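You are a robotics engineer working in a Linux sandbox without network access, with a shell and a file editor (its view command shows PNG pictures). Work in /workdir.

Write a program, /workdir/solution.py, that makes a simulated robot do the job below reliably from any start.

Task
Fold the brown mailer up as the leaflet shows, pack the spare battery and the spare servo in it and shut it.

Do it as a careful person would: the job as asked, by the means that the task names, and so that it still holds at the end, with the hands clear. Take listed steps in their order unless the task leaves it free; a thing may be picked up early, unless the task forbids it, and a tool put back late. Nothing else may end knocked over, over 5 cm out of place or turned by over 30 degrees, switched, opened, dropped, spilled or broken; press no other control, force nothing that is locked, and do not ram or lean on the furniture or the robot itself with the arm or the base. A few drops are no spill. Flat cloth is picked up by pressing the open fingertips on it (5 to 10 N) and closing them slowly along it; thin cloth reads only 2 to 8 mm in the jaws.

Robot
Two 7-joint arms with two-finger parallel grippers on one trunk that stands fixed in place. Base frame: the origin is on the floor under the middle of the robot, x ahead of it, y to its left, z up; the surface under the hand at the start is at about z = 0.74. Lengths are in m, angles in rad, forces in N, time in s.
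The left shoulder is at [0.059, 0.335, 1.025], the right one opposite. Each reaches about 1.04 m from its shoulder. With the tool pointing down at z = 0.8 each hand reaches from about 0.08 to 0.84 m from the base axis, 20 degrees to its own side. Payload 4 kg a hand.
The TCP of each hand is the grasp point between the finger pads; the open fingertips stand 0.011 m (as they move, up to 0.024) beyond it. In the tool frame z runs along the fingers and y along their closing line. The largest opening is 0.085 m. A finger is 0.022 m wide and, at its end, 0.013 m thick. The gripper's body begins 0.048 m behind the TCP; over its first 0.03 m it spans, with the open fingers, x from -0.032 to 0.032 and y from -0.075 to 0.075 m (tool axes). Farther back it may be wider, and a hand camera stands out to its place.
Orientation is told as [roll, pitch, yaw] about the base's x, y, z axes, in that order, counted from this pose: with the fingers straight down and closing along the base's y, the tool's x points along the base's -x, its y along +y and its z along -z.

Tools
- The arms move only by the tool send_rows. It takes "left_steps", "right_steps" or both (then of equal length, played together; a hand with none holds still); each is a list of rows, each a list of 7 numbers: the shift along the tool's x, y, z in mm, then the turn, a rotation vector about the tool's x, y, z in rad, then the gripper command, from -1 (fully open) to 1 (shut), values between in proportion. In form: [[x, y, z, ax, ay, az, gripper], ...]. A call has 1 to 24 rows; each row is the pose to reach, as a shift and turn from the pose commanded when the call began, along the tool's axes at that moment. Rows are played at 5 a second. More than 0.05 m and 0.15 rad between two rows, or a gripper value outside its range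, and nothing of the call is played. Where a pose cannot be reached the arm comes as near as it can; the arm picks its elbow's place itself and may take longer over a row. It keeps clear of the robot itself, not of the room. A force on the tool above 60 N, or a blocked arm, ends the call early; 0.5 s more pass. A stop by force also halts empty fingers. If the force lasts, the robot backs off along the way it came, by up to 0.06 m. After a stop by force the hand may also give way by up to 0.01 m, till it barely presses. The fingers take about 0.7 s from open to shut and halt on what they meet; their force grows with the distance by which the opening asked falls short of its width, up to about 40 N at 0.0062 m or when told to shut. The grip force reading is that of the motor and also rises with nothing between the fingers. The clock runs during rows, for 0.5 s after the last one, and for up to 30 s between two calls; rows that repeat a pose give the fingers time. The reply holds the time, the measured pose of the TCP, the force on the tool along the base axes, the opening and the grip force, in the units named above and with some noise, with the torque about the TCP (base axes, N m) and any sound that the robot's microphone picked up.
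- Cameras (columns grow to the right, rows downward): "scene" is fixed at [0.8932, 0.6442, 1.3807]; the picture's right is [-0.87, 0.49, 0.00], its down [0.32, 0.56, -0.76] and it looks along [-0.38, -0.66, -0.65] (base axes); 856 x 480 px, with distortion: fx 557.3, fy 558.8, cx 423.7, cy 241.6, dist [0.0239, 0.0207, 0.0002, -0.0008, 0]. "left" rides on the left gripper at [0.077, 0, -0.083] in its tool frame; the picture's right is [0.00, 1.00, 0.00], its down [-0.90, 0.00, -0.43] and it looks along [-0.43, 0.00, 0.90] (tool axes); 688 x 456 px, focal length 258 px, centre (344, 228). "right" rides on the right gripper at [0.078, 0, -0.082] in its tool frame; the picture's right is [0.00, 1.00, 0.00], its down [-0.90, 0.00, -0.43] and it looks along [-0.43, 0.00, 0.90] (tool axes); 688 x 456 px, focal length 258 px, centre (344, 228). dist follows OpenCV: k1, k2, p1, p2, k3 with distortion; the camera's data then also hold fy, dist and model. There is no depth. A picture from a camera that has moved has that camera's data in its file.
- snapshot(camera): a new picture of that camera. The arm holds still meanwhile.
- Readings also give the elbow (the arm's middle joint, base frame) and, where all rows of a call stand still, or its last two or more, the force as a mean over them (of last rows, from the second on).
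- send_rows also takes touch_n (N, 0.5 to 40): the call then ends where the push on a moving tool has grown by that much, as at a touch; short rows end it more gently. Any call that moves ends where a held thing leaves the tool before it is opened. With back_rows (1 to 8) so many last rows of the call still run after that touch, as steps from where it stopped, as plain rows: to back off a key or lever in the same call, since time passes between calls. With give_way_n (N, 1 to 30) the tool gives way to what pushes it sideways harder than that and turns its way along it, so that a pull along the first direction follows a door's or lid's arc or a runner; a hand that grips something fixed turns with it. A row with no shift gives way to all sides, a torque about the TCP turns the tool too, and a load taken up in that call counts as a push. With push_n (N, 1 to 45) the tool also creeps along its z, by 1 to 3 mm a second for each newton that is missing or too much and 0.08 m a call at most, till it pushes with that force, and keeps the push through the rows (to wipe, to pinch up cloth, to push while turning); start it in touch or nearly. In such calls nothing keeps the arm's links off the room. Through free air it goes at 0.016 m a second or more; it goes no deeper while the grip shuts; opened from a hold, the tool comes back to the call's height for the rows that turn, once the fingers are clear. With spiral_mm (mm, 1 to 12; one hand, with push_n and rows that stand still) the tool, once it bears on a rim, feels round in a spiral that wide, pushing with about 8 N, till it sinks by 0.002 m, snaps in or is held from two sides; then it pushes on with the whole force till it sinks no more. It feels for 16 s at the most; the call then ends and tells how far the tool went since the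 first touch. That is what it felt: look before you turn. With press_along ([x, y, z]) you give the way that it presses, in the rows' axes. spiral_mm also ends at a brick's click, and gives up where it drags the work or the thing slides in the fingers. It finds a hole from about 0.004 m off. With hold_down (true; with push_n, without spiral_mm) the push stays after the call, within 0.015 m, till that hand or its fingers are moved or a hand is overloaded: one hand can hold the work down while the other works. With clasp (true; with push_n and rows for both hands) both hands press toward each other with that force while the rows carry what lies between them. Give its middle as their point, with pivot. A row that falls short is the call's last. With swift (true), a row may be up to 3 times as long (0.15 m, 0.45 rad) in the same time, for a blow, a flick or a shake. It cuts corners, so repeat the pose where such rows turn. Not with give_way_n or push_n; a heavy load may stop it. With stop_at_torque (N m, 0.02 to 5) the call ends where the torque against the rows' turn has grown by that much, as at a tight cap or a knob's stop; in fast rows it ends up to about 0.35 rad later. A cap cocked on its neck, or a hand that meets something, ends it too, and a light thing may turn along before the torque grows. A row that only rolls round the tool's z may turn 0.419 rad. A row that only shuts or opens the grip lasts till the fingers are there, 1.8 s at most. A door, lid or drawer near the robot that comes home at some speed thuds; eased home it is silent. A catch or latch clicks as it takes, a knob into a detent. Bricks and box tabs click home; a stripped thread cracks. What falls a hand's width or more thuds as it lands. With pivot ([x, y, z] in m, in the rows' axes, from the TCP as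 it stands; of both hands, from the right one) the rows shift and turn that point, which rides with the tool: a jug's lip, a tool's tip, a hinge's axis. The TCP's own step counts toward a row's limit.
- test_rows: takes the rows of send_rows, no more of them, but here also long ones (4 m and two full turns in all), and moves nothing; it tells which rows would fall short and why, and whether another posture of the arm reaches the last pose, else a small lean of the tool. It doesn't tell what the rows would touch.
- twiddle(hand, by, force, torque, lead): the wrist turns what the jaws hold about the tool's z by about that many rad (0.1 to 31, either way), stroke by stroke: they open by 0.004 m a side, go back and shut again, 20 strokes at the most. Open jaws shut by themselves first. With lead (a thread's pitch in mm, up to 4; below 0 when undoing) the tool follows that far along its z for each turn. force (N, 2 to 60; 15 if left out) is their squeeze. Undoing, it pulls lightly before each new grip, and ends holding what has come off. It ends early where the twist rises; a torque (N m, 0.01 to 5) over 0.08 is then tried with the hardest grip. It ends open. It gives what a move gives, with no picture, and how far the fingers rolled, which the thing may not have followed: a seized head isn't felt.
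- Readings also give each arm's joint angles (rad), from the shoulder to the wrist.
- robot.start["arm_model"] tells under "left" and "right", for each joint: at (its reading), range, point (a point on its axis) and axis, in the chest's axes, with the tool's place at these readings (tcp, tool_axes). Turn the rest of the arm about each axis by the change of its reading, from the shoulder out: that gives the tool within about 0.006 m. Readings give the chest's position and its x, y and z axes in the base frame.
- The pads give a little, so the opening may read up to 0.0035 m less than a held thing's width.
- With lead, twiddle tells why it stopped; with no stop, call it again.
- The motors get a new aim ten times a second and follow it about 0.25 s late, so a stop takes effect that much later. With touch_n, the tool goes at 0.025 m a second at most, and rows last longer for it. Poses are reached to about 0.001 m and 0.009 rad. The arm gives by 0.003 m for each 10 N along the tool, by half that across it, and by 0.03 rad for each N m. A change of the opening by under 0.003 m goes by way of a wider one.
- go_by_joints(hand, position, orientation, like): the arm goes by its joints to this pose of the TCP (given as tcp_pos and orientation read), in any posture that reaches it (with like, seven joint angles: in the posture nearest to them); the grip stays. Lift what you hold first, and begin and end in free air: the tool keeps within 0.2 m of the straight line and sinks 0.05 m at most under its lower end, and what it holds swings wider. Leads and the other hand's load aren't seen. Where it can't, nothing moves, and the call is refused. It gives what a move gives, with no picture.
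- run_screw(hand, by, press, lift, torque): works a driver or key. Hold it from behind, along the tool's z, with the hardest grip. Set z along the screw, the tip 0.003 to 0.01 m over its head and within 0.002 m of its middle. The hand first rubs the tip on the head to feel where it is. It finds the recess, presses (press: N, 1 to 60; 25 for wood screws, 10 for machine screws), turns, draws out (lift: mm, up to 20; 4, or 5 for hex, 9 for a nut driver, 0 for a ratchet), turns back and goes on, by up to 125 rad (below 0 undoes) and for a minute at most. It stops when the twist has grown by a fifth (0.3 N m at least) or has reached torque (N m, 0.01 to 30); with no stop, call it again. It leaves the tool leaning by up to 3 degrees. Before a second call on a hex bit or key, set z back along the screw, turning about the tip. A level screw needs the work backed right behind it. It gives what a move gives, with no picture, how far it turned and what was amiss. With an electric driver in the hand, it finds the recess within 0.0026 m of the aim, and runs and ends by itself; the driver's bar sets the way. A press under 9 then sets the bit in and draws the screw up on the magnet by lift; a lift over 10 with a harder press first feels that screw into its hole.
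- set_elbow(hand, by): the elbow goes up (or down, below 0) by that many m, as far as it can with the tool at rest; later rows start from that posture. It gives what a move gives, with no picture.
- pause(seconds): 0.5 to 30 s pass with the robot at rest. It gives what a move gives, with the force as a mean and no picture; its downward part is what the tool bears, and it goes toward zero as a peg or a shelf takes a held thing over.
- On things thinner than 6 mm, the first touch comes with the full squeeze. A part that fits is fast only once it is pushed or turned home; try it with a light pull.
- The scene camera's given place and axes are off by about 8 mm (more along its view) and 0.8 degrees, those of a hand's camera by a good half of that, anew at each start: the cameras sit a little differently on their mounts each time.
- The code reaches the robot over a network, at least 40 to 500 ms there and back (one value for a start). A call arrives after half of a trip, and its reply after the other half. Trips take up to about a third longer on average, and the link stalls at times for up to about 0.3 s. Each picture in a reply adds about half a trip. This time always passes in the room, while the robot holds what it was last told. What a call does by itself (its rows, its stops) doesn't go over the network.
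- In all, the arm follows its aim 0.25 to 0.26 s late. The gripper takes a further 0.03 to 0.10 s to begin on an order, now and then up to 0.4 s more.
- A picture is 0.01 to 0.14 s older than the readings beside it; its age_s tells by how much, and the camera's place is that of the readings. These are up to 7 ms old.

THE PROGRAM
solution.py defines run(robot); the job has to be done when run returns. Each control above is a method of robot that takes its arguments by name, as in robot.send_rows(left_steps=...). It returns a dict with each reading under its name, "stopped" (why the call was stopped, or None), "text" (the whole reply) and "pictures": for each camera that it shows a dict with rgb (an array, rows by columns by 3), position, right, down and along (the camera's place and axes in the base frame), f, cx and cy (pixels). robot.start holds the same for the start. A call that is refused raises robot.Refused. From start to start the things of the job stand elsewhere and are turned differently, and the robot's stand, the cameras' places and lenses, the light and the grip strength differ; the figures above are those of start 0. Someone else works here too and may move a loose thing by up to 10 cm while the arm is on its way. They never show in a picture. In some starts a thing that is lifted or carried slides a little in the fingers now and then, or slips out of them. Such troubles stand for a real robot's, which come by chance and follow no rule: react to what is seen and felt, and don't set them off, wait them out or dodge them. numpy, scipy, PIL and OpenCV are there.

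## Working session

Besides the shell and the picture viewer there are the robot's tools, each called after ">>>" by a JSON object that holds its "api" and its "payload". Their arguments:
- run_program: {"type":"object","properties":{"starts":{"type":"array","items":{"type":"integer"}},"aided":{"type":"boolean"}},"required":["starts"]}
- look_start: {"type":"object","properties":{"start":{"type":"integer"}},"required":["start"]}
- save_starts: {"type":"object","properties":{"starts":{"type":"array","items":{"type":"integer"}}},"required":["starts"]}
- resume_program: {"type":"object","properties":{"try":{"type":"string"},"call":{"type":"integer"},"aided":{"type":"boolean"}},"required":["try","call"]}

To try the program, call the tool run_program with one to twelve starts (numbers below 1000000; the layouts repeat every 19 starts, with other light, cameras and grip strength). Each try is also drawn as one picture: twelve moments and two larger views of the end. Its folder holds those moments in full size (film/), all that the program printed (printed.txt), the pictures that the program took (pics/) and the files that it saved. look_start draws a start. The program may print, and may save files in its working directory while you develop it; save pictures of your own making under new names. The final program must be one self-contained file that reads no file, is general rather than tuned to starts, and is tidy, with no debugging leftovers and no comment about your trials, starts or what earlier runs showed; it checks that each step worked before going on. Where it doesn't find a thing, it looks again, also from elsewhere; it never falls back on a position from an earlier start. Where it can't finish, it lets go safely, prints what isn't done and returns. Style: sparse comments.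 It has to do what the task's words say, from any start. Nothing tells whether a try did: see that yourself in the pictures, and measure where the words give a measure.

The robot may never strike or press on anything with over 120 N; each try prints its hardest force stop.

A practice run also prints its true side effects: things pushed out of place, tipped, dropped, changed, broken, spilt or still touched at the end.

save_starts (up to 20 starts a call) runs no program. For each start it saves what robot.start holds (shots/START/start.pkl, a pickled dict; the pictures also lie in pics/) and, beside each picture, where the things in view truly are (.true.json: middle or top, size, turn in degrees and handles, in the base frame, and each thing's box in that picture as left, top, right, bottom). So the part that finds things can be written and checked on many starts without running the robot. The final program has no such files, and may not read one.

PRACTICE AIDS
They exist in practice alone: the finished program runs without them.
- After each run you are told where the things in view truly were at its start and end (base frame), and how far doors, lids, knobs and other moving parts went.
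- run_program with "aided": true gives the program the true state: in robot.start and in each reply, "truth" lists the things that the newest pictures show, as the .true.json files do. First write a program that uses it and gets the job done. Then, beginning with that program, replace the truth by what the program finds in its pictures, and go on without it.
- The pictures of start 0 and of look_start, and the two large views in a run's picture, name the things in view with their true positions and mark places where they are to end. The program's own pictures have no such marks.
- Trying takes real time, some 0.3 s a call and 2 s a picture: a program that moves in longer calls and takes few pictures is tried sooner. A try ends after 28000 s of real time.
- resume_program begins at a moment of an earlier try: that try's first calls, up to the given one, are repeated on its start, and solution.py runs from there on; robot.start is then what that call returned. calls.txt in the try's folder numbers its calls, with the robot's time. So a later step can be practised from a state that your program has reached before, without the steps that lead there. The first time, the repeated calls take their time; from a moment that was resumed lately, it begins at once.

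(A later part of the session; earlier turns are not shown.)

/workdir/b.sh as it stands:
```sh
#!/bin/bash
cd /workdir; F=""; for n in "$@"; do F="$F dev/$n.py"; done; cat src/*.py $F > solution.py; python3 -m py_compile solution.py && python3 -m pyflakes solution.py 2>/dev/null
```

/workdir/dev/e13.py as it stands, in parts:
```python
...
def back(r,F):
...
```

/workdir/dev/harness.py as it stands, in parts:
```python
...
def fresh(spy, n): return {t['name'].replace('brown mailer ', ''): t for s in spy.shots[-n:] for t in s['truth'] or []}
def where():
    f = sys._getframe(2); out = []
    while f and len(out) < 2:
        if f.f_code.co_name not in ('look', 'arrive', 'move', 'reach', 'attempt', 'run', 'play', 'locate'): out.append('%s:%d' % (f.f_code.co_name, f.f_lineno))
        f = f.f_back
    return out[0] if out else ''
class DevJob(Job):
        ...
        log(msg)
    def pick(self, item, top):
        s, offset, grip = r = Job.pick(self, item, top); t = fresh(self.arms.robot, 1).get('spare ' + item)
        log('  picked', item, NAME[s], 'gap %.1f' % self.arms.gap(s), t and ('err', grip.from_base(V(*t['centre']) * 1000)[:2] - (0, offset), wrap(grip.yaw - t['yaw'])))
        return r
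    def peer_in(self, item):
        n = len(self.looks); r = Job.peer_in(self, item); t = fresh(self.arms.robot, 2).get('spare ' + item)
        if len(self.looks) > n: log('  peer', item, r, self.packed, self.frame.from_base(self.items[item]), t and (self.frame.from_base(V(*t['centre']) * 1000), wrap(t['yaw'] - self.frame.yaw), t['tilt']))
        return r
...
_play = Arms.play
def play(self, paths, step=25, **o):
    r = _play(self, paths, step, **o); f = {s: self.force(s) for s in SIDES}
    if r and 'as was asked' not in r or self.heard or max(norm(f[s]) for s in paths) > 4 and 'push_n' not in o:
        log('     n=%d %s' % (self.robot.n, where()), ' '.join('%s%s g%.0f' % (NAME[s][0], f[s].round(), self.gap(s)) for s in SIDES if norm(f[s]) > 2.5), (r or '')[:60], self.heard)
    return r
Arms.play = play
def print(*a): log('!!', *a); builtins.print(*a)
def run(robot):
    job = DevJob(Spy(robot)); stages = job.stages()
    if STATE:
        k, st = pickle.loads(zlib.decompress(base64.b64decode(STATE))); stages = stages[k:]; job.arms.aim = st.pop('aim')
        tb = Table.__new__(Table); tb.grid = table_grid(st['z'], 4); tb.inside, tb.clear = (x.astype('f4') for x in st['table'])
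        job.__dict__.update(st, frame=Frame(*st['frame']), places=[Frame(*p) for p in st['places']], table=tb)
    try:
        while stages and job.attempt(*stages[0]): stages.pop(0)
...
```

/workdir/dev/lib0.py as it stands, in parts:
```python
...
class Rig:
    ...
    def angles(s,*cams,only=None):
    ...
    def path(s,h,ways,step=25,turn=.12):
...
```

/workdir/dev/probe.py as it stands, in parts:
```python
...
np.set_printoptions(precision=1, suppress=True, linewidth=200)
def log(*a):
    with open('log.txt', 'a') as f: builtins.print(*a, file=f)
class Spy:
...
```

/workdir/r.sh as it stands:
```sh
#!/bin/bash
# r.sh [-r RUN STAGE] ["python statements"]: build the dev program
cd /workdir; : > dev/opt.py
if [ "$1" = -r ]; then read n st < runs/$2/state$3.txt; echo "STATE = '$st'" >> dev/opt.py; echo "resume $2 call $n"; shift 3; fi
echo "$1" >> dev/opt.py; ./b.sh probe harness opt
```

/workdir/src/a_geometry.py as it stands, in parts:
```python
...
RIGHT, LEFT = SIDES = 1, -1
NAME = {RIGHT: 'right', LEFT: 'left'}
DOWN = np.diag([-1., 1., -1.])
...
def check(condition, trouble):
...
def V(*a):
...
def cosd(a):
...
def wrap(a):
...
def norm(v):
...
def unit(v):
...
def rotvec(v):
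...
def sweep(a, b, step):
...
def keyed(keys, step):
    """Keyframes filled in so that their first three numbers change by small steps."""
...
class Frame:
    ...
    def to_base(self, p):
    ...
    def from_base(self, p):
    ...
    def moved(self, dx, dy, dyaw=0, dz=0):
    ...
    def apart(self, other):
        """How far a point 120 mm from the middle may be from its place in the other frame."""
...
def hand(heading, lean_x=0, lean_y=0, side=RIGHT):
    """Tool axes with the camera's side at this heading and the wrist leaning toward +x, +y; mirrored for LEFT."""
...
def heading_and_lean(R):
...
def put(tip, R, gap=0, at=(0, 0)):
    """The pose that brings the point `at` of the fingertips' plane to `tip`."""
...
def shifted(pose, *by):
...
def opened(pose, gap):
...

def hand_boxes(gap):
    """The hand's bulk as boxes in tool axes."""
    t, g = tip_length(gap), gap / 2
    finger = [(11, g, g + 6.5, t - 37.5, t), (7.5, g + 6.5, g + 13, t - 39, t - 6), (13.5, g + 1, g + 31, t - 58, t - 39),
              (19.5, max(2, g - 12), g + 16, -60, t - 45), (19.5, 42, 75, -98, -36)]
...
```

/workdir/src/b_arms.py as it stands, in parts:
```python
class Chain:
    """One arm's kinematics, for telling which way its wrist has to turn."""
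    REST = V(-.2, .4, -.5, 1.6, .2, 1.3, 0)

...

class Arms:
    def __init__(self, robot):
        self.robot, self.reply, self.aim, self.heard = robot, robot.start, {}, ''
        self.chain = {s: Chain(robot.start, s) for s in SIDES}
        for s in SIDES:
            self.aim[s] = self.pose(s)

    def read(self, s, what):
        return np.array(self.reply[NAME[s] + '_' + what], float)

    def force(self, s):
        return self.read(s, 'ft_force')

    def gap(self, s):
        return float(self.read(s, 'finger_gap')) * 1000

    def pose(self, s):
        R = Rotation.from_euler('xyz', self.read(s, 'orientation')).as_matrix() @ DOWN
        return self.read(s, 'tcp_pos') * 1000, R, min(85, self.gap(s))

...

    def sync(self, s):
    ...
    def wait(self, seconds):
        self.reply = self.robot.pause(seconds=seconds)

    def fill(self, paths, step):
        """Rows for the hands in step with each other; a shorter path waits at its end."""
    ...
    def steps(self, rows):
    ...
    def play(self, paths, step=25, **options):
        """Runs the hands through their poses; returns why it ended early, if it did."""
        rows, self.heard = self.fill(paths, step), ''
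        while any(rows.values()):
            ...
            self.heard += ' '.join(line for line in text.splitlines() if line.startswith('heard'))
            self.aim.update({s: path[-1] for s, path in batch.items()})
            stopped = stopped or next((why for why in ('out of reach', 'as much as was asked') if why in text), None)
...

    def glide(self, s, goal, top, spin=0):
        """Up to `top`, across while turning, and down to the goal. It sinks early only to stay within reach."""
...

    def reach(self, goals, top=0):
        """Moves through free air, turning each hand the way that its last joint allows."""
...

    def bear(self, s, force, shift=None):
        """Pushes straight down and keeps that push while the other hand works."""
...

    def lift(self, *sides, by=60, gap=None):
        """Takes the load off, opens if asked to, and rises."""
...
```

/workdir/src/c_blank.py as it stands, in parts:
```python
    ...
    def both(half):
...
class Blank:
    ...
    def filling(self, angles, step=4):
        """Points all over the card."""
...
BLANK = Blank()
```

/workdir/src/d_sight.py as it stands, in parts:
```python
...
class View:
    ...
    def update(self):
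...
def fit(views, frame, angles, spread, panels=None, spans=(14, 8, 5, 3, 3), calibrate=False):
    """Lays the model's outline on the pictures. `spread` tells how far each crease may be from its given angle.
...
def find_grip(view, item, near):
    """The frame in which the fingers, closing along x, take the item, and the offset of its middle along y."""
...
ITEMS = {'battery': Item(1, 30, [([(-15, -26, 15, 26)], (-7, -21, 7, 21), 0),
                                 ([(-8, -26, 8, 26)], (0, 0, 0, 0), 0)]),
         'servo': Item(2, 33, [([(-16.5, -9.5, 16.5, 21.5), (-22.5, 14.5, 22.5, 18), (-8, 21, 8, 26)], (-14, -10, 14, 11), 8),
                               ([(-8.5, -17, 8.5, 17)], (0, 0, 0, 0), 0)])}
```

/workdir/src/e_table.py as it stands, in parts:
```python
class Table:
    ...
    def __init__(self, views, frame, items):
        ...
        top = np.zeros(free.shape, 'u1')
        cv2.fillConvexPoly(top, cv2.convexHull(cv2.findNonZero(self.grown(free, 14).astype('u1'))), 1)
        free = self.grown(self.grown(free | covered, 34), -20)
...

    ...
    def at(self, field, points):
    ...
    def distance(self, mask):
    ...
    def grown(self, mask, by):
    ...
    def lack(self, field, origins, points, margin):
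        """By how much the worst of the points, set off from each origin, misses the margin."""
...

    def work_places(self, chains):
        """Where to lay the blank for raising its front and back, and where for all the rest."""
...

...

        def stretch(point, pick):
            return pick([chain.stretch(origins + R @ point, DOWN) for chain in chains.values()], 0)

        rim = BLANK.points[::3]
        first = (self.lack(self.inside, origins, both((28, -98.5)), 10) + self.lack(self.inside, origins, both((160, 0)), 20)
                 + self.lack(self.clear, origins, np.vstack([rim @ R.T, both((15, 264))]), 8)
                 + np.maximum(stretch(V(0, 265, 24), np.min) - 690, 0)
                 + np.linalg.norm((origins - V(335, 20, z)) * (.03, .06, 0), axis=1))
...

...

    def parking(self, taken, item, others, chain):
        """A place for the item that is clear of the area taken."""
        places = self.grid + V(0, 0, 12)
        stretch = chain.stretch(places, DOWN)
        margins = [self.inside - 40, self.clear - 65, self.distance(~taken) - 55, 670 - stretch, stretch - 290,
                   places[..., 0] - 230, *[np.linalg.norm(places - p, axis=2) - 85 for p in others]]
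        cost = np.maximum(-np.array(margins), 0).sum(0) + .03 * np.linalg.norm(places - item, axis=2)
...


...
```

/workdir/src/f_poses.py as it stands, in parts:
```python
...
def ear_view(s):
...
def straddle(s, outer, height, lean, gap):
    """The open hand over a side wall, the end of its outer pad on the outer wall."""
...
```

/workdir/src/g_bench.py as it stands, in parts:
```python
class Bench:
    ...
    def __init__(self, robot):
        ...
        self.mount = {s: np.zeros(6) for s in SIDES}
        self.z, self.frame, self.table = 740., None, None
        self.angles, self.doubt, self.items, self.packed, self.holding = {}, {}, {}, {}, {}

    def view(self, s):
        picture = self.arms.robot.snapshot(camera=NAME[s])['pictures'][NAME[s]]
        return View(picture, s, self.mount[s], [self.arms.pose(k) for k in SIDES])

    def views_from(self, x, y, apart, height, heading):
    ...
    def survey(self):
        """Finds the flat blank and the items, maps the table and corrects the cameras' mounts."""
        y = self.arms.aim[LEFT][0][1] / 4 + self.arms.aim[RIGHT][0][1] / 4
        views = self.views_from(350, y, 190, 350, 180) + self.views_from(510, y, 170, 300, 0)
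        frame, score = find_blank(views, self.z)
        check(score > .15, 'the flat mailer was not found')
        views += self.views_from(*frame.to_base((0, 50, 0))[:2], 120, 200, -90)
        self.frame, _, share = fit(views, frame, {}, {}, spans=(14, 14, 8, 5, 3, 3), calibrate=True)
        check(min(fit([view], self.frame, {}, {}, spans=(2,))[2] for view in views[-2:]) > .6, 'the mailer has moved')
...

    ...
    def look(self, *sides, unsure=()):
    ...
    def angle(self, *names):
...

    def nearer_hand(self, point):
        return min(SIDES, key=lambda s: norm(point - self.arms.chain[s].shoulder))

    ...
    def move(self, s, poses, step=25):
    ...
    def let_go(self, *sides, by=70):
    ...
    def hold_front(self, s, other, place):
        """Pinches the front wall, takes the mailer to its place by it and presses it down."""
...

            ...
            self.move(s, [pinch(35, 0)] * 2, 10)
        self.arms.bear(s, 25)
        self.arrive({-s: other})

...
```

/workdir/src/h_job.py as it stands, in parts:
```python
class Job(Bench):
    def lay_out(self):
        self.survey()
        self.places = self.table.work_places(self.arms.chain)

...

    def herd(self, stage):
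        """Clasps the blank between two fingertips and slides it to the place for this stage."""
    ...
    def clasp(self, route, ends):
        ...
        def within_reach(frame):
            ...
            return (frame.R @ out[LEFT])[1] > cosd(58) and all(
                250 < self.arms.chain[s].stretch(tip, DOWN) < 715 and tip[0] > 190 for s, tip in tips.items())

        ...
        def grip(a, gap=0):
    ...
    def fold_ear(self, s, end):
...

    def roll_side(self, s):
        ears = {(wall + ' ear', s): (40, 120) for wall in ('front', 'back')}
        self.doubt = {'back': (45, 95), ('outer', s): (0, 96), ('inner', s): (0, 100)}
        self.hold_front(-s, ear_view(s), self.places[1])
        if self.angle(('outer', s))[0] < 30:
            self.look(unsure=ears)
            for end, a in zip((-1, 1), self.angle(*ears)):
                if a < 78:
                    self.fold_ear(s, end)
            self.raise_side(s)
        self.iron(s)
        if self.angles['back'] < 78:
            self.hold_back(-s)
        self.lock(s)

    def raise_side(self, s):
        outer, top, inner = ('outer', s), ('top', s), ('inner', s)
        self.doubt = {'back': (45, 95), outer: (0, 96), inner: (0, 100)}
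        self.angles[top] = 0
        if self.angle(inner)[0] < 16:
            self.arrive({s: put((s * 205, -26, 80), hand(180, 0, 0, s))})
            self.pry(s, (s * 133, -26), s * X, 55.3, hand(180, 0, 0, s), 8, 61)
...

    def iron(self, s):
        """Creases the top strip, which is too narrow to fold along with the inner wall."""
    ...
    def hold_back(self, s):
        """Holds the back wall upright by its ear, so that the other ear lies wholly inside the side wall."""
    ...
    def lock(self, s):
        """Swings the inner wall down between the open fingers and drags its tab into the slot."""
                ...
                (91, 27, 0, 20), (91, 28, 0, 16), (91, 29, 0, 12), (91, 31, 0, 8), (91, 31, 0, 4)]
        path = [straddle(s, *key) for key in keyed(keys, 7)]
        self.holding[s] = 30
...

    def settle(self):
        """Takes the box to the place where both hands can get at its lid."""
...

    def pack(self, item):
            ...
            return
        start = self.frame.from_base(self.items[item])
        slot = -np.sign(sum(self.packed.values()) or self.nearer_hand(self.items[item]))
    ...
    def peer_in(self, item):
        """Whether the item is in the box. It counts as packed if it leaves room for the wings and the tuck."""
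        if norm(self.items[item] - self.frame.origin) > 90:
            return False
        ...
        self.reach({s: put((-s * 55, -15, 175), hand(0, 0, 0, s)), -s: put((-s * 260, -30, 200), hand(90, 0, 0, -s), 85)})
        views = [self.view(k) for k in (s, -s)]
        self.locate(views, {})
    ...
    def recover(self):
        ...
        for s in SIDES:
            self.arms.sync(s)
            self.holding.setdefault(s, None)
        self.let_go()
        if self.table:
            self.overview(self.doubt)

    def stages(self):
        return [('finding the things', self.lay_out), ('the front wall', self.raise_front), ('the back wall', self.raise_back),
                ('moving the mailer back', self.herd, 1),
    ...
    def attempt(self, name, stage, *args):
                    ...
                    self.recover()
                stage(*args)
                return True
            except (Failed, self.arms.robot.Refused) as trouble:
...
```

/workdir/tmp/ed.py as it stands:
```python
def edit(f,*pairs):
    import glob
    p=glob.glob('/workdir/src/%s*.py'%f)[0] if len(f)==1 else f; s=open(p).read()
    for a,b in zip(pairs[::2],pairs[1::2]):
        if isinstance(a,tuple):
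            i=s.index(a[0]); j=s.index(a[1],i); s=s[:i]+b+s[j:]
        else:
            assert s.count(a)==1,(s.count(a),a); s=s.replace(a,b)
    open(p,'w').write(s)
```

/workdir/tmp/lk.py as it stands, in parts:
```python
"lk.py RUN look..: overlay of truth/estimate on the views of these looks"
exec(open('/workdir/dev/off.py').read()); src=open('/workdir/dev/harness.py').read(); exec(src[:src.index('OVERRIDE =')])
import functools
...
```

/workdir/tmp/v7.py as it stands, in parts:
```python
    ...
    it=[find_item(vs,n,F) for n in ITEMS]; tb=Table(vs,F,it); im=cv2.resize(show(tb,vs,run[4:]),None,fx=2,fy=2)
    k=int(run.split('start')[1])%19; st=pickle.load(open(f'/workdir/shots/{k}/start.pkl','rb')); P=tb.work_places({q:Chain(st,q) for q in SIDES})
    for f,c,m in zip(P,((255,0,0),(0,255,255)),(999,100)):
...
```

```bash
cd /workdir; python3 - <<'E'
import glob,re,collections
for r in sorted(glob.glob('runs/058*')):
    C=collections.OrderedDict()
    for b in open(r+'/replies.txt').read().split('--- ')[1:]:
        for m in re.finditer(r'(\w+) hand out of reach.*?\(row \d+: (.*?);',b):
            C.setdefault((re.match(r'\d+ (.*?)\[',b).group(1),m.group(1),m.group(2)[:32]),[]).append(int(b.split()[0]))
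    print(r[5:],[(k,v[:4]) for k,v in C.items()])
E
python3 tmp/j.py 058_start23 289 296; cat > tmp/j3.py <<'E'
exec(open('/workdir/dev/off.py').read())
out=[]
for r in sorted(glob.glob('/workdir/runs/05[78]*')):
    for b in open(r+'/replies.txt').read().split('--- ')[1:]:
        rep={k:eval(v) for k,v in re.findall(r'^([\w ]+): (\[.*?\]|[-\d.]+)$',b,re.M)}; a=Arms.__new__(Arms); a.reply=rep
        for s in SIDES:
            p,R,g=a.pose(s); q=np.degrees(a.read(s,'joint angles')); w=p-311*R[:,2]-V(59,-335*s,1025)
            t=s*(heading_and_lean(R)[0]-np.degrees(np.arctan2(w[1],w[0])))
            out.append((wrap(t-q[6]),wrap(t-q[6]-q[4]*cosd(q[5])),q[1],q[4],q[5]))
o=np.array(out); print(np.percentile(o,[0,1,5,50,95,99,100],axis=0))
E
python3 tmp/j3.py
```

```text
058_start0 [(('packing the battery', 'left', 'the arm would meet the other arm'), [328, 329]), (('packing the battery', 'right', 'the arm would meet the other arm'), [330]), (('packing the servo', 'left', 'the arm would meet the other arm'), [354, 355, 357]), (('packing the servo', 'right', 'the arm would meet the other arm'), [354, 355, 356])]
058_start18 [(('packing the battery', 'left', 'the arm would meet the other arm'), [363, 364]), (('packing the servo', 'left', 'the arm would meet the other arm'), [392, 393, 401, 402]), (('packing the servo', 'right', 'the arm would meet the other arm'), [394])]
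058_start20 [(('packing the battery', 'left', 'the arm would meet the other arm'), [275, 276]), (('packing the battery', 'right', 'the arm would meet the other arm'), [277]), (('packing the servo', 'left', 'the arm would meet the other arm'), [301, 302, 304]), (('packing the servo', 'right', 'the arm would meet the other arm'), [302, 303])]
058_start21 [(('packing the battery', 'left', 'the arm would meet the other arm'), [286, 287]), (('packing the servo', 'left', 'the arm would meet the other arm'), [313, 314, 319]), (('packing the servo', 'right', 'the arm would meet the other arm'), [313, 314, 318, 320]), (('packing the servo', 'right', 'joint 6, 7 at its end (1 is at t'), [319])]
058_start22 [(('the front wall', 'left', 'joint 6, 7 at its end (1 is at t'), [20, 21, 23]), (('the front wall', 'left', 'the arm would meet the other arm'), [33, 46, 51, 60]), (('the front wall', 'left', 'joint 1 at its end (1 is at the '), [34, 47]), (('the front wall', 'right', 'the arm would meet the other arm'), [35])]
058_start23 [(('packing the battery', 'left', 'the arm would meet the other arm'), [295, 296, 334, 335]), (('packing the battery', 'right', 'the arm would meet the other arm'), [297, 336])]
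058_start25 [(('packing the battery', 'left', 'the arm would meet the other arm'), [274, 275]), (('packing the battery', 'right', 'the arm would meet the other arm'), [276]), (('packing the servo', 'left', 'the arm would meet the other arm'), [300, 301, 303, 305]), (('packing the servo', 'right', 'the arm would meet the other arm'), [302, 304, 305, 306])]
058_start9 [(('the front wall', 'right', 'joint 4 at its end (1 is at the '), [54])]
289 t586.5 l [398 211 981] q[52 12 40 108 -9 63 -10] e[122 260 1438] r [423 -132 843] q[-12 34 -48 121 42 27 118] e[288 -386 1375]
291 t589.7 l [398 211 981] q[52 12 40 108 -9 63 -11] e[122 260 1438] r [398 29 841] q[29 35 -29 109 41 32 74] e[271 -219 1368]
292 t590.9 l [398 211 981] q[52 12 40 108 -9 63 -11] e[122 260 1438] r [411 39 788] q[33 41 -23 108 47 25 69] e[294 -186 1345]
293 t592.8 l [398 211 981] q[52 12 40 108 -9 63 -11] e[122 260 1438] r [412 38 773] q[34 43 -21 108 48 23 68] e[300 -174 1334]
294 t596.0 l [398 211 981] q[52 12 40 108 -9 63 -11] e[122 260 1438] r [396 29 846] q[28 34 -30 109 41 32 74] e[269 -222 1373]
295 t601.5 l [382 56 981] q[8 23 -41 96 13 64 -100] e[224 314 1414] r [373 -19 947] q[16 18 -36 112 20 39 69] e[185 -302 1424] the arm would meet the other arm
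296 t602.3 l [382 52 981] q[8 24 -43 96 14 65 -102] e[228 313 1413] r [372 -23 948] q[16 18 -37 112 19 40 69] e[184 -302 1428] the arm would meet the other arm
[[-175.8 -177.7  -90.7 -174.4 -111.7]
 [-151.5 -151.4  -64.6 -150.2  -96.7]
 [-132.7  -56.   -39.3 -126.8  -44.5]
 [  -3.5   -0.7   36.1   -3.7   43.3]
 [  55.7   19.7   62.8   59.9   86.9]
 [ 105.1   62.9   88.5  119.4  103. ]
 [ 119.3   99.4  113.8  131.   118.1]]
```

```bash
cd /workdir; cat > tmp/j4.py <<'E'
exec(open('/workdir/dev/off.py').read())
for r in sorted(glob.glob('/workdir/runs/'+sys.argv[1])):
    st={1:'',-1:''}; o=[]
    for b in open(r+'/replies.txt').read().split('--- ')[1:]:
        rep={k:eval(v) for k,v in re.findall(r'^([\w ]+): (\[.*?\]|[-\d.]+)$',b,re.M)}; a=Arms.__new__(Arms); a.reply=rep
        for s in SIDES:
            q=np.degrees(a.read(s,'joint angles')); k='S'*int(q[1]<0)+'W'*int(abs(q[4])>110)
            if k!=st[s]: o.append('%s:%s %s=%s'%(b.split()[0],re.match(r'\d+ (.*?)\[',b).group(1).replace('the ','')[-10:],NAME[s][0],k or '-')); st[s]=k
    print(r[14:],'; '.join(o))
E
python3 tmp/j4.py '05[78]*' | cut -c1-420
```

```text
057_start0 
057_start16 78:back wall r=W; 96:back wall r=-; 178:left side l=W; 320:tuck l=-; 365:utting lid l=W; 375:utting lid l=-; 389:utting lid l=W; 399:utting lid l=-
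057_start18 2:ing things r=S; 5:ing things r=-; 169:an ear l=W; 172:an ear l=-
057_start5 187:an ear r=W; 212:left side l=W; 305:ng battery r=-; 316:ng battery r=W; 347:left wing r=-; 360:tuck r=W; 361:tuck l=-; 368:tuck r=-; 373:right wing r=W; 383:utting lid r=-; 394:utting lid r=W; 394:utting lid l=W; 403:utting lid l=-; 412:utting lid r=-; 419:utting lid l=W; 421:utting lid r=W; 430:utting lid l=-; 439:utting lid r=-; 448:utting lid r=W; 461:utting lid l=W; 466:utting lid r=-; 473:utting li
058_start0 116:back wall l=W; 131:back wall l=-; 384:tuck l=W; 414:utting lid l=-
058_start18 2:ing things r=S; 5:ing things r=-; 169:an ear l=W; 172:an ear l=-; 259:right side r=S; 284:right side r=-; 309:right side r=S
058_start20 65:back wall r=W; 83:back wall r=-; 131:an ear r=W; 134:an ear r=-; 157:an ear l=W; 160:an ear l=-
058_start21 42:front wall r=S; 78:back wall r=SW; 96:back wall r=S; 145:an ear r=SW; 148:an ear r=S; 171:an ear l=W; 174:an ear l=-
058_start22 2:ing things l=S
058_start23 81:back wall r=W; 99:back wall r=-; 176:an ear l=W; 179:an ear l=-
058_start25 66:back wall r=W; 84:back wall r=-
058_start9 103:back wall l=W; 121:back wall l=-
```

```bash
cd /workdir
cd tmp; cat > e.py <<'E'
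from ed import edit
edit('a', ("def hand_boxes", "    t, g ="), '''def hand_boxes(gap):
    """The hand's bulk: the corners of boxes in tool axes."""
''')
open('/workdir/src/a_geometry.py','w').write(open('/workdir/src/a_geometry.py').read.__self__.name and '') if 0 else None
s=open('/workdir/src/a_geometry.py').read().rstrip('\n')+'''


def hand_points(pose):
    p, R, gap = pose
    boxes, shares = hand_boxes(gap), np.array(list(itertools.product(np.linspace(0, 1, 4), repeat=3)))
    return (boxes[:, :1] + shares * (boxes[:, -1:] - boxes[:, :1])).reshape(-1, 3) @ R.T + p


def clearance(pose, points):
    """How far the points keep from the hand; below 0 if some are inside it."""
    boxes, local = hand_boxes(pose[2]), ((points - pose[0]) @ pose[1])[:, None]
    return np.maximum(boxes.min(1) - local, local - boxes.max(1)).max(2).min()


'''
open('/workdir/src/a_geometry.py','w').write(s)
edit('b', ("class Chain", "    def read("), '''class Arms:
    WRIST = 311
    EASY_POSTURE = [-.2, .4, -.5, 1.4, .2, 1.4, -.3]

    def __init__(self, robot):
        self.robot, self.reply, self.heard = robot, robot.start, ''
        chest, models = V(*robot.start['chest position']), robot.start['arm_model']
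        self.shoulder = {s: (chest + models[NAME[s]]['point'][1]) * 1000 for s in SIDES}
        self.aim = {s: self.pose(s) for s in SIDES}

    def call(self, tool, **arguments):
        reply = getattr(self.robot, tool)(**arguments)
        self.heard += ''.join(re.findall(r'^heard.*', reply['text'], re.M))
        if tool != 'snapshot':
            self.reply = reply
        return reply

''',
"self.reply = self.robot.pause(seconds=seconds)", '''self.call('pause', seconds=seconds)

    def to_wrist(self, s, p, R):
        return p - self.WRIST * R[:, 2] - self.shoulder[s]

    def stretch(self, s, p, R=DOWN):
        return np.linalg.norm(self.to_wrist(s, p, R), axis=-1)

    def twist(self, s, pose):
        """The hand's heading, counted from the way that its arm points: about the angle of its last joint."""
        x, y, _ = self.to_wrist(s, *pose[:2])
        return wrap(s * (heading_and_lean(pose[1])[0] - np.degrees(np.arctan2(y, x))) - 20) + 20

    def rest(self, s):
        return V(430, -s * 270, 1050), hand(0), 85

    def flipped(self, s):
        return abs(self.read(s, 'joint angles')[[0, 2, 4]]).max() > 2.1

    def unwind(self, s):
        """Rises and goes to the rest pose by the joints, in a posture that is far from their ends."""
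        p, R, gap = self.rest(s)
        self.play({s: [shifted(self.aim[s], 0, 0, max(0, p[2] - 30 - self.aim[s][0][2]))]}, 40)
        orientation = Rotation.from_matrix(R @ DOWN).as_euler('xyz').tolist()
        self.call('go_by_joints', hand=NAME[s], position=(p / 1000).tolist(), orientation=orientation, like=self.EASY_POSTURE)
        self.sync(s)

    def raise_elbow(self, s):
        """Brings back an elbow that has drifted far to either side."""
        axis = unit(self.to_wrist(s, *self.aim[s][:2]))
        up, arm = unit(Z - axis * axis[2]), self.read(s, 'elbow') * 1000 - self.shoulder[s]
        high, out = arm @ up, arm @ np.cross(axis, up) * s
        swivel = np.degrees(np.arctan2(out, high))
        if not -25 < swivel < 50:
            by = (np.hypot(out, high) * cosd(np.clip(swivel, 0, 25)) - high) * up[2]
            self.call('set_elbow', hand=NAME[s], by=float(by) / 1000)''',
("        rows, self.heard = self.fill", "            self.aim.update"), '''        rows = self.fill(paths, step)
        while any(rows.values()):
            batch = {s: path[:24] for s, path in rows.items()}
            self.call('send_rows', **self.steps(batch), **options)
            text, stopped = self.reply['text'], self.reply['stopped']
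''',
("    def glide(", "    def bear("), '''    def glide(self, s, goal, top):
        """Up to `top`, across while turning the way that the last joint allows, and down to the goal."""
        (p0, R0, g0), (p1, R1, g1) = self.aim[s], goal
        (a0, lean0), (a1, lean1) = heading_and_lean(R0), heading_and_lean(R1)
        twist, q = self.twist(s, self.aim[s]), np.degrees(self.read(s, 'joint angles'))
        if abs(q[4]) < 90:
            twist += 360 * round((q[6] + q[4] * cosd(q[5]) - twist) / 360)
        turn = wrap(a1 - a0) + 360 * round((s * (self.twist(s, goal) - twist) - wrap(a1 - a0)) / 360)
        lowest, highest = max(top, min(p0[2], p1[2])), max(top, p0[2], p1[2])
        n = int(max(norm((p1 - p0)[:2]) / 42, (abs(np.radians(turn)) + norm(lean1 - lean0)) / .135)) + 1
        across = []
        for k in np.linspace(0, 1, n + 1):
            p, R = V(*(p0 + (p1 - p0) * k)[:2], highest), rotvec(lean0 + (lean1 - lean0) * k) @ hand(a0 + turn * k)
            while self.stretch(s, p, R) > 700 and p[2] > lowest + 5:
                p[2] -= 5
            across.append((p, R, g0 + (g1 - g0) * k))
        return ([(V(*p0[:2], z), R0, g0) for z in sweep(p0[2], across[0][0][2], 42)[1:]] + across[1:]
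                + [(V(*p1[:2], z), R1, g1) for z in sweep(across[-1][0][2], p1[2], 35)[1:]])

    def room(self, plan):
        """How near the hands come to each other, up to a safe distance, if these paths are played in turn."""
        poses, least = dict(self.aim), 40
        for paths in plan:
            for k in range(max(map(len, paths.values()))):
                poses.update({s: path[min(k, len(path) - 1)] for s, path in paths.items()})
                least = min(least, clearance(poses[RIGHT], hand_points(poses[LEFT])))
        return least

    def reach(self, goals, top=0, again=True):
        """Moves through free air: both hands at once, or one after the other if that keeps them farther apart."""
        paths = {s: self.glide(s, goal, top) for s, goal in goals.items()}
        plans = [[paths]] + [[{s: paths[s]}, {-s: paths[-s]}] for s in paths if -s in paths]
        for paths in max(plans, key=self.room):
            stopped = self.play(paths, 48)
            if stopped == 'out of reach' and again:
                for s in [s for s in paths if f'{NAME[s]} hand out of reach' in self.reply['text']]:
                    self.unwind(s)
                return self.reach(goals, top, False)
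            check(not stopped, f'a hand did not get to its place ({stopped})')
        for s in goals:
            self.raise_elbow(s)

''')
edit('e', "def work_places(self, chains)", "def work_places(self, arms)",
("        def stretch(point", "        rim = BLANK"), "",
"np.maximum(stretch(V(0, 265, 24), np.min) - 690, 0)", "np.maximum(np.min([arms.stretch(s, origins + R @ V(0, 265, 24)) for s in SIDES], 0) - 690, 0)",
"both((160, 0)), 20)", "both((160, 0)), 25)",
"def parking(self, taken, item, others, chain)", "def parking(self, taken, item, others, arms, s)",
"chain.stretch(places, DOWN)", "arms.stretch(s, places)",
"places[..., 0] - 230, *", "places[..., 0] - 230, 90 + s * places[..., 1] * -1, *",
"self.grown(free, 14).astype", "self.grown(self.grown(free, -12), 26).astype")
edit('e', "90 + s * places[..., 1] * -1, *", "90 - s * places[..., 1], *")
edit('g', "self.arms.robot.snapshot(camera=NAME[s])", "self.arms.call('snapshot', camera=NAME[s])",
("        y = self.arms.aim[LEFT]", "        frame, score"), "        views = self.views_from(430, 30, 150, 350, 180) + self.views_from(510, 60, 170, 300, 0)\n",
"        views += self.views_from(*frame.to_base((0, 50, 0))[:2], 120, 200, -90)\n        self.frame, _, share = fit(views, frame, {}, {}, spans=(14, 14, 8, 5, 3, 3), calibrate=True)",
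"        x, y, _ = frame.to_base((0, 50, 0))\n        views += self.views_from(max(x, 400), y, 120, 200, -90)\n        self.frame = fit(views, frame, {}, {}, spans=(14, 14, 8, 5, 3, 3), calibrate=True)[0]",
"self.arms.chain[s].shoulder", "self.arms.shoulder[s]",
"self.arms.bear(s, 25)", "self.arms.bear(s, 12)",
"    def nearer_hand(", '''    def room_at(self, pose):
        """How far the hand keeps from the card, at this pose in the room and on its way down to it."""
        card = self.frame.to_base(BLANK.filling(self.angles))
        return min(clearance(shifted(pose, *-pose[1][:, 2] * d), card[card[:, 2] > self.z + 8]) for d in (0, 40, 80, 120))

    def nearer_hand(''')
edit('h', "self.table.work_places(self.arms.chain)", "self.table.work_places(self.arms)",
("    def pick(", "    def herd("), '''    def sight(self, item):
        """Looks at the item from near by. Returns the hand, and the best pose for it with the item's offset from it."""
        spot = self.items[item]
        s, near = self.nearer_hand(spot), self.angles and norm(spot - self.frame.to_base((0, 50, 0))) < 240
        heading = 180 - s * 80
        hover = put(spot + (200 if near else 110) * Z - 45 * hand(heading)[:, 0], hand(heading), 70)
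        self.arms.reach({s: hover, -s: self.arms.rest(-s)}, self.z + (230 if self.angles else 35))
        found = find_grip(self.view(s), item, spot)
        check(found, f'the {item} has moved')
        ways = sorted([found, (found[0].moved(0, 0, 180), -found[1])], key=lambda way: abs(wrap(way[0].yaw - 90 - heading)))
        ways = [(grip.pose(opened(put((0, 0, 5.5), hand(-90, lean, -8)), ITEMS[item].width + 22)), offset)
                for lean in (0, 12, -12) for grip, offset in ways]
        self.items[item] = found[0].to_base((0, found[1], 12))
        return s, *(max(ways, key=lambda way: min(self.room_at(way[0]), 8)) if near else ways[0])

    def pick(self, s, item, pose):
        self.arms.reach({s: shifted(pose, *-120 * pose[1][:, 2])})
        self.arms.play({s: [shifted(pose, *-22 * pose[1][:, 2])]})
        self.holding[s] = pose[2]
        check(not self.arms.play({s: [pose]}, step=5, touch_n=5), f'a finger came down on the {item}')
        self.arms.play({s: [opened(pose, gap) for gap in (pose[2] - 16, pose[2] - 22, 0, 0)]})
        check(self.arms.gap(s) > 10, f'the {item} was not gripped')
        self.carried = s, item, self.arms.aim[s]
        self.arms.play({s: [shifted(self.arms.aim[s], *-d * pose[1][:, 2]) for d in (5, 25)]})

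    def put_down(self, s, item, pose):
        """Lowers the held item till it rests, opens a little and draws back."""
        self.arms.play({s: [shifted(pose, 0, 0, 14)]})
        self.carried = None
        check(self.arms.gap(s) > 10, f'the {item} slipped out')
        self.holding[s] = gap = self.arms.gap(s) + 10
        self.arms.play({s: [shifted(pose, 0, 0, -1)]}, step=3, touch_n=4)
        free = opened(self.arms.aim[s], gap)
        self.arms.play({s: [free] * 3 + [shifted(free, *-free[1][:, 2] * d) for d in (6, 20, 75)]})
        del self.holding[s]

    def set_down(self, s, item, pose):
        self.arms.reach({s: shifted(pose, 0, 0, 25)}, self.z + (254 if self.angles else 60))
        self.put_down(s, item, pose)

    def clear_way(self, taken):
        """Sets aside an item that lies in the area taken, if there is one."""
        room = self.table.distance(~taken)
        for item, spot in self.items.items():
            if self.table.at(room, spot) < 38:
                others = [p for other, p in self.items.items() if other != item]
                place = self.table.parking(taken, spot, others, self.arms, self.nearer_hand(spot))
                if self.table.at(room, place) < self.table.at(room, spot) + 12:
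                    continue
                s, pose, _ = self.sight(item)
                self.pick(s, item, pose)
                self.set_down(s, item, opened(shifted(pose, *place - self.items[item]), 0))
                return True
        return False

''',
"250 < self.arms.chain[s].stretch(tip, DOWN) < 715", "250 < self.arms.stretch(s, tip) < 715",
"self.arms.chain[s].shoulder", "self.arms.shoulder[s]",
("    def roll_side(", "    def raise_side("), '''    def roll_side(self, s):
        outer, ears = ('outer', s), {(wall + ' ear', s): (40, 120) for wall in ('front', 'back')}
        self.doubt = {'back': (45, 95), outer: (0, 96), ('inner', s): (0, 100)}
        self.hold_front(-s, ear_view(s), self.places[1])
        if self.angle(outer)[0] < 30:
            self.look(unsure=ears)
            for end, a in zip((-1, 1), self.angle(*ears)):
                if a < 83:
                    self.fold_ear(s, end)
            self.raise_side(s)
        if self.angles[outer] < 80:
            self.iron(s)
        if self.angles['back'] < 78:
            self.hold_back(-s)
        self.lock(s)

''',
"        self.angles[top] = 0\n", "        self.angles[top] = 0\n        self.arms.bear(-s, 22)\n",
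("        path = [straddle(s, *key)", "    def settle("), '''        path = [straddle(s, *key) for key in keyed(keys[2 * (self.angles['outer', s] > 80):], 7)]
        self.reach({s: shifted(path[0], s * 10, 0, 55)})
        self.holding[s], self.arms.heard = 30, ''
        self.move(s, [shifted(path[0], s * x, 0, z) for x, z in ((5, 25), (3, 10))] + path)
        for height in 25, 19, 13:
            if 'click' not in self.arms.heard:
                self.move(s, [straddle(s, 91, height, 0, 4)])
        self.let_go(s)
        self.angles.update({('outer', s): 90, ('top', s): 85, ('inner', s): 94})
        self.look(unsure={('outer', s): (30, 96)})
        if self.angles['outer', s] > 80:
            seat = put((s * 74, 0, 61), hand(270, 0, -10, s))
            self.move(s, [shifted(seat, 0, 0, z) for z in (25, 12, 3, 0)])
            self.arms.bear(s, 35)
            self.arms.lift(s)
        self.let_go()
        self.angles.update({('top', s): 90, ('inner', s): 90})
        check('click' in self.arms.heard, f'the tab of the {NAME[s]} side did not click home')

''',
("        start = self.frame.from_base(self.items[item])", "    def peer_in("), '''        s, grasp, offset = self.sight(item)
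        if self.room_at(grasp) < 4 and not self.in_box(item):
            away = self.frame.moved(*80 * unit((self.frame.origin - self.items[item])[:2]))
            self.hold_front(-s, put((s * 230, -40, 200), hand(90)), away)
            self.let_go()
            s, grasp, offset = self.sight(item)
        check(self.room_at(grasp) > 0, f'there is no room to grip the {item}')
        self.pick(s, item, grasp)
        x, y, _ = self.frame.from_base(self.items[item])
        slot = -np.sign(sum(self.packed.values()) or s)
        pose = put((slot * 27, 8 - offset, 12.5), hand(-90, -slot * 12, -8))
        above = shifted(pose, *-70 * pose[1][:, 2])
        if y > 40:
            x = np.copysign(max(abs(x), 200), x)
            self.arms.reach({s: (self.frame.to_base((x, y, above[0][2])), *self.arms.aim[s][1:])})
        self.reach({s: shifted(above, np.clip(x, -200, 200) - above[0][0], -10, 0)})
        check(self.arms.gap(s) > 10, f'the {item} slipped out')
        self.look(-s)
        self.items[item] = self.frame.to_base((slot * 27, 8, 15))
        self.reach({s: above})
        self.put_down(s, item, self.frame.pose(pose))
        self.peer_in(item)
        check(item in self.packed, f'the {item} does not lie well in the box')

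    def in_box(self, item):
        return (abs(self.frame.from_base(self.items[item])[:2]) < (78, 50)).all()

''',
("        if norm(self.items[item] - self.frame.origin) > 90", "        views = [self.view(k)"), '''        if not self.in_box(item):
            return False
        s = min(SIDES, key=lambda s: norm(self.arms.aim[s][0] - self.frame.origin))
        self.arms.reach({s: self.frame.pose(put((-s * 55, -15, 175), hand(0, 0, 0, s))), -s: self.arms.rest(-s)})
''',
"""            self.arms.sync(s)
            self.holding.setdefault(s, None)
        self.let_go()
""", """            self.arms.sync(s)
        carried, self.carried = self.carried, None
        if carried and self.arms.gap(carried[0]) > 10:
            self.set_down(*carried)
        for s in SIDES:
            self.holding.setdefault(s, None)
        self.let_go()
""",
"                stage(*args)\n", """                for s in SIDES:
                    if s not in self.holding and self.arms.flipped(s):
                        self.arms.unwind(s)
                stage(*args)
""")
edit('g', "self.z, self.frame, self.table = 740., None, None", "self.z, self.frame, self.table, self.carried = 740., None, None, None")
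edit('/workdir/dev/harness.py', ("    def pick(self", "    def peer_in"), '''    def pick(self, s, item, pose):
        t = fresh(self.arms.robot, 1).get('spare ' + item); e = t and (self.items[item] - V(*t['centre']) * 1000, t['yaw'], t['tilt'])
        log('  pick', item, NAME[s], e); Job.pick(self, s, item, pose); log('  picked gap %.1f' % self.arms.gap(s))
''', "    r = _play(self, paths, step, **o); f =", "    h0 = len(self.heard); r = _play(self, paths, step, **o); heard = self.heard[h0:]; f =",
"not in r or self.heard or", "not in r or heard or", "[:60], self.heard)", "[:60], heard)",
"Arms.play = play\n", """Arms.play = play
_call = Arms.call
def call(self, tool, **k):
    if tool in ('go_by_joints', 'set_elbow'): log('     %s %s %s' % (tool, k['hand'], where()), np.degrees(self.read(SIDES[k['hand'] == 'left'], 'joint angles')).round(), end=' ')
    r = _call(self, tool, **k)
    if tool in ('go_by_joints', 'set_elbow'): log(np.degrees(self.read(SIDES[k['hand'] == 'left'], 'joint angles')).round(), r['stopped'] or '')
    return r
Arms.call = call
""", "'play', 'locate')", "'play', 'locate', 'call', 'raise_elbow', 'unwind', 'bear')")
edit('/workdir/dev/probe.py', "def log(*a):", "def log(*a, **k):", "print(*a, file=f)", "print(*a, file=f, **k)")
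edit('/workdir/tmp/v7.py', "P=tb.work_places({q:Chain(st,q) for q in SIDES})", "P=tb.work_places(Arms(type('R',(),dict(start=st))))")
E
python3 e.py; cd ..; ./r.sh ""; python3 tmp/v7.py 058_start9 058_start0 058_start21 058_start22; cat tmp/v3.py | head -30
```

```text
058_start9 [array([420., -60.]), array([480., -30.]), array([445.,  10.])]
058_start0 [array([420., -60.]), array([485., -30.]), array([445.,  10.])]
058_start21 [array([335.,  20.]), array([450.,  10.]), array([440.,  10.])]
058_start22 [array([335.,  20.]), array([450.,  10.]), array([440.,  10.])]
exec(open('/workdir/dev/off.py').read())
def truth(k):
    T={}
    for f in glob.glob(f'/workdir/shots/{k}/pics/*.true.json'): T.update({t['name']:t for t in json.load(open(f))['things']})
    return T
def show(tb,vs,k):
    acc=0;n=0
    for v in vs:
        rgb,sh=v.from_above(tb.grid); acc=acc+rgb*sh[...,None]; n=n+sh
    im=(255*(acc/np.maximum(n,1)[...,None]/255)**.7).astype('u1')[...,::-1].copy()
    im[abs(tb.inside)<=4]=(0,255,0); im[tb.clear==0]=im[tb.clear==0]//2+np.array((0,0,127),'u1')
    im=im[::-1,::-1].copy(); cv2.putText(im,str(k),(5,20),0,.7,(0,255,255),2); return im
if __name__=='__main__':
  ims=[]
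  for k in range(19):
    s=pickle.load(open(f'/workdir/shots/{k}/start.pkl','rb')); M={q:np.zeros(6) for q in SIDES}
    vs=[View(s['pictures'][NAME[q]],q,M[q],[pose_of(s,j) for j in SIDES]) for q in SIDES]
    if k in (0,9): vs+=[view_of(x,M) for x in load('056_start%d'%k)][:4]
    F,sc=find_blank(vs,740); F,_,sh=fit(vs,F,{},{},calibrate=True); T=truth(k)
    tb=Table(vs,F,[V(*T[n]['centre'])*1000 for n in ('spare battery','spare servo')]); ims.append(show(tb,vs,k))
  sheet(ims,5,(315,235))
```

View /workdir/tmp/a.png

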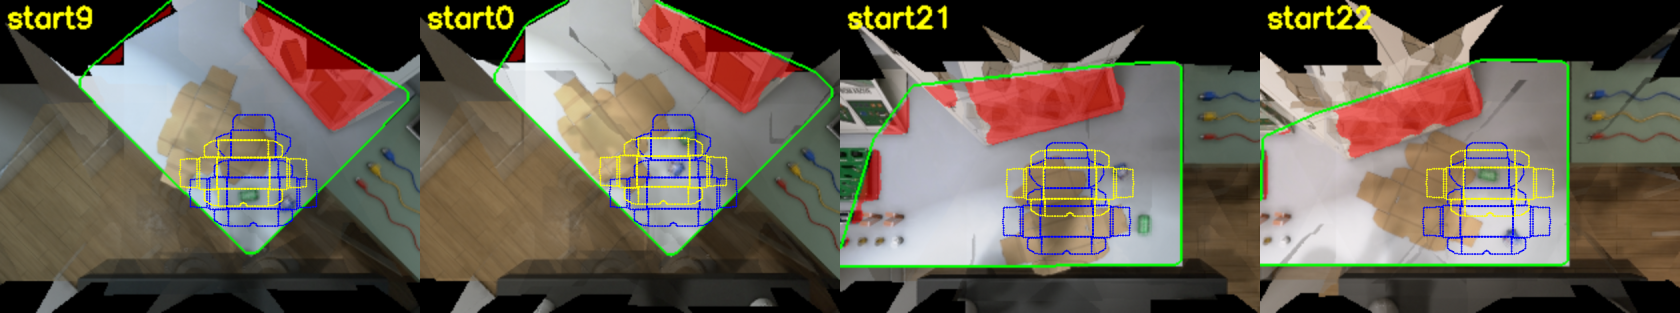

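```bash
cd /workdir/tmp; cat > e.py <<'E'
from ed import edit
edit('e', ("        rim = BLANK.points[::3]", "        second = ("), '''        def with_tuck_hand(s):
            return (self.lack(self.inside, origins, V(s * 28, -98.5, 0)[None] @ R.T, 10)
                    + self.lack(self.inside, origins, V(-s * 160, 0, 0)[None] @ R.T, 30)
                    + np.maximum(arms.stretch(s, origins + R @ V(0, 265, 24)) - 690, 0))

        rim = BLANK.points[::3]
        first = (np.where(origins[:, 1] < 0, with_tuck_hand(RIGHT), with_tuck_hand(LEFT))
                 + self.lack(self.inside, origins, both((78, -46)), 10)
                 + self.lack(self.clear, origins, np.vstack([rim @ R.T, both((15, 264))]), 8)
                 + np.linalg.norm((origins - V(335, 20, z)) * (.03, .06, 0), axis=1))
''')
edit('h', "return -self.nearer_hand(self.places[0].to_base((0, 236, 0)))", "return LEFT if self.places[0].origin[1] < 0 else RIGHT")
E
python3 e.py; cd ..; ./r.sh ""; python3 tmp/v7.py 058_start9 058_start0 058_start21 058_start22 058_start25 057_start5
```

```text
058_start9 [array([420., -60.]), array([480., -30.]), array([445.,  10.])]
058_start0 [array([420., -60.]), array([485., -30.]), array([445.,  10.])]
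058_start21 [array([335.,  20.]), array([450.,  10.]), array([440.,  10.])]
058_start22 [array([335.,  20.]), array([450.,  10.]), array([440.,  10.])]
058_start25 [array([355.,  20.]), array([450.,  10.]), array([440.,  10.])]
057_start5 [array([410.,  30.]), array([450.,  10.]), array([440.,  10.])]
```

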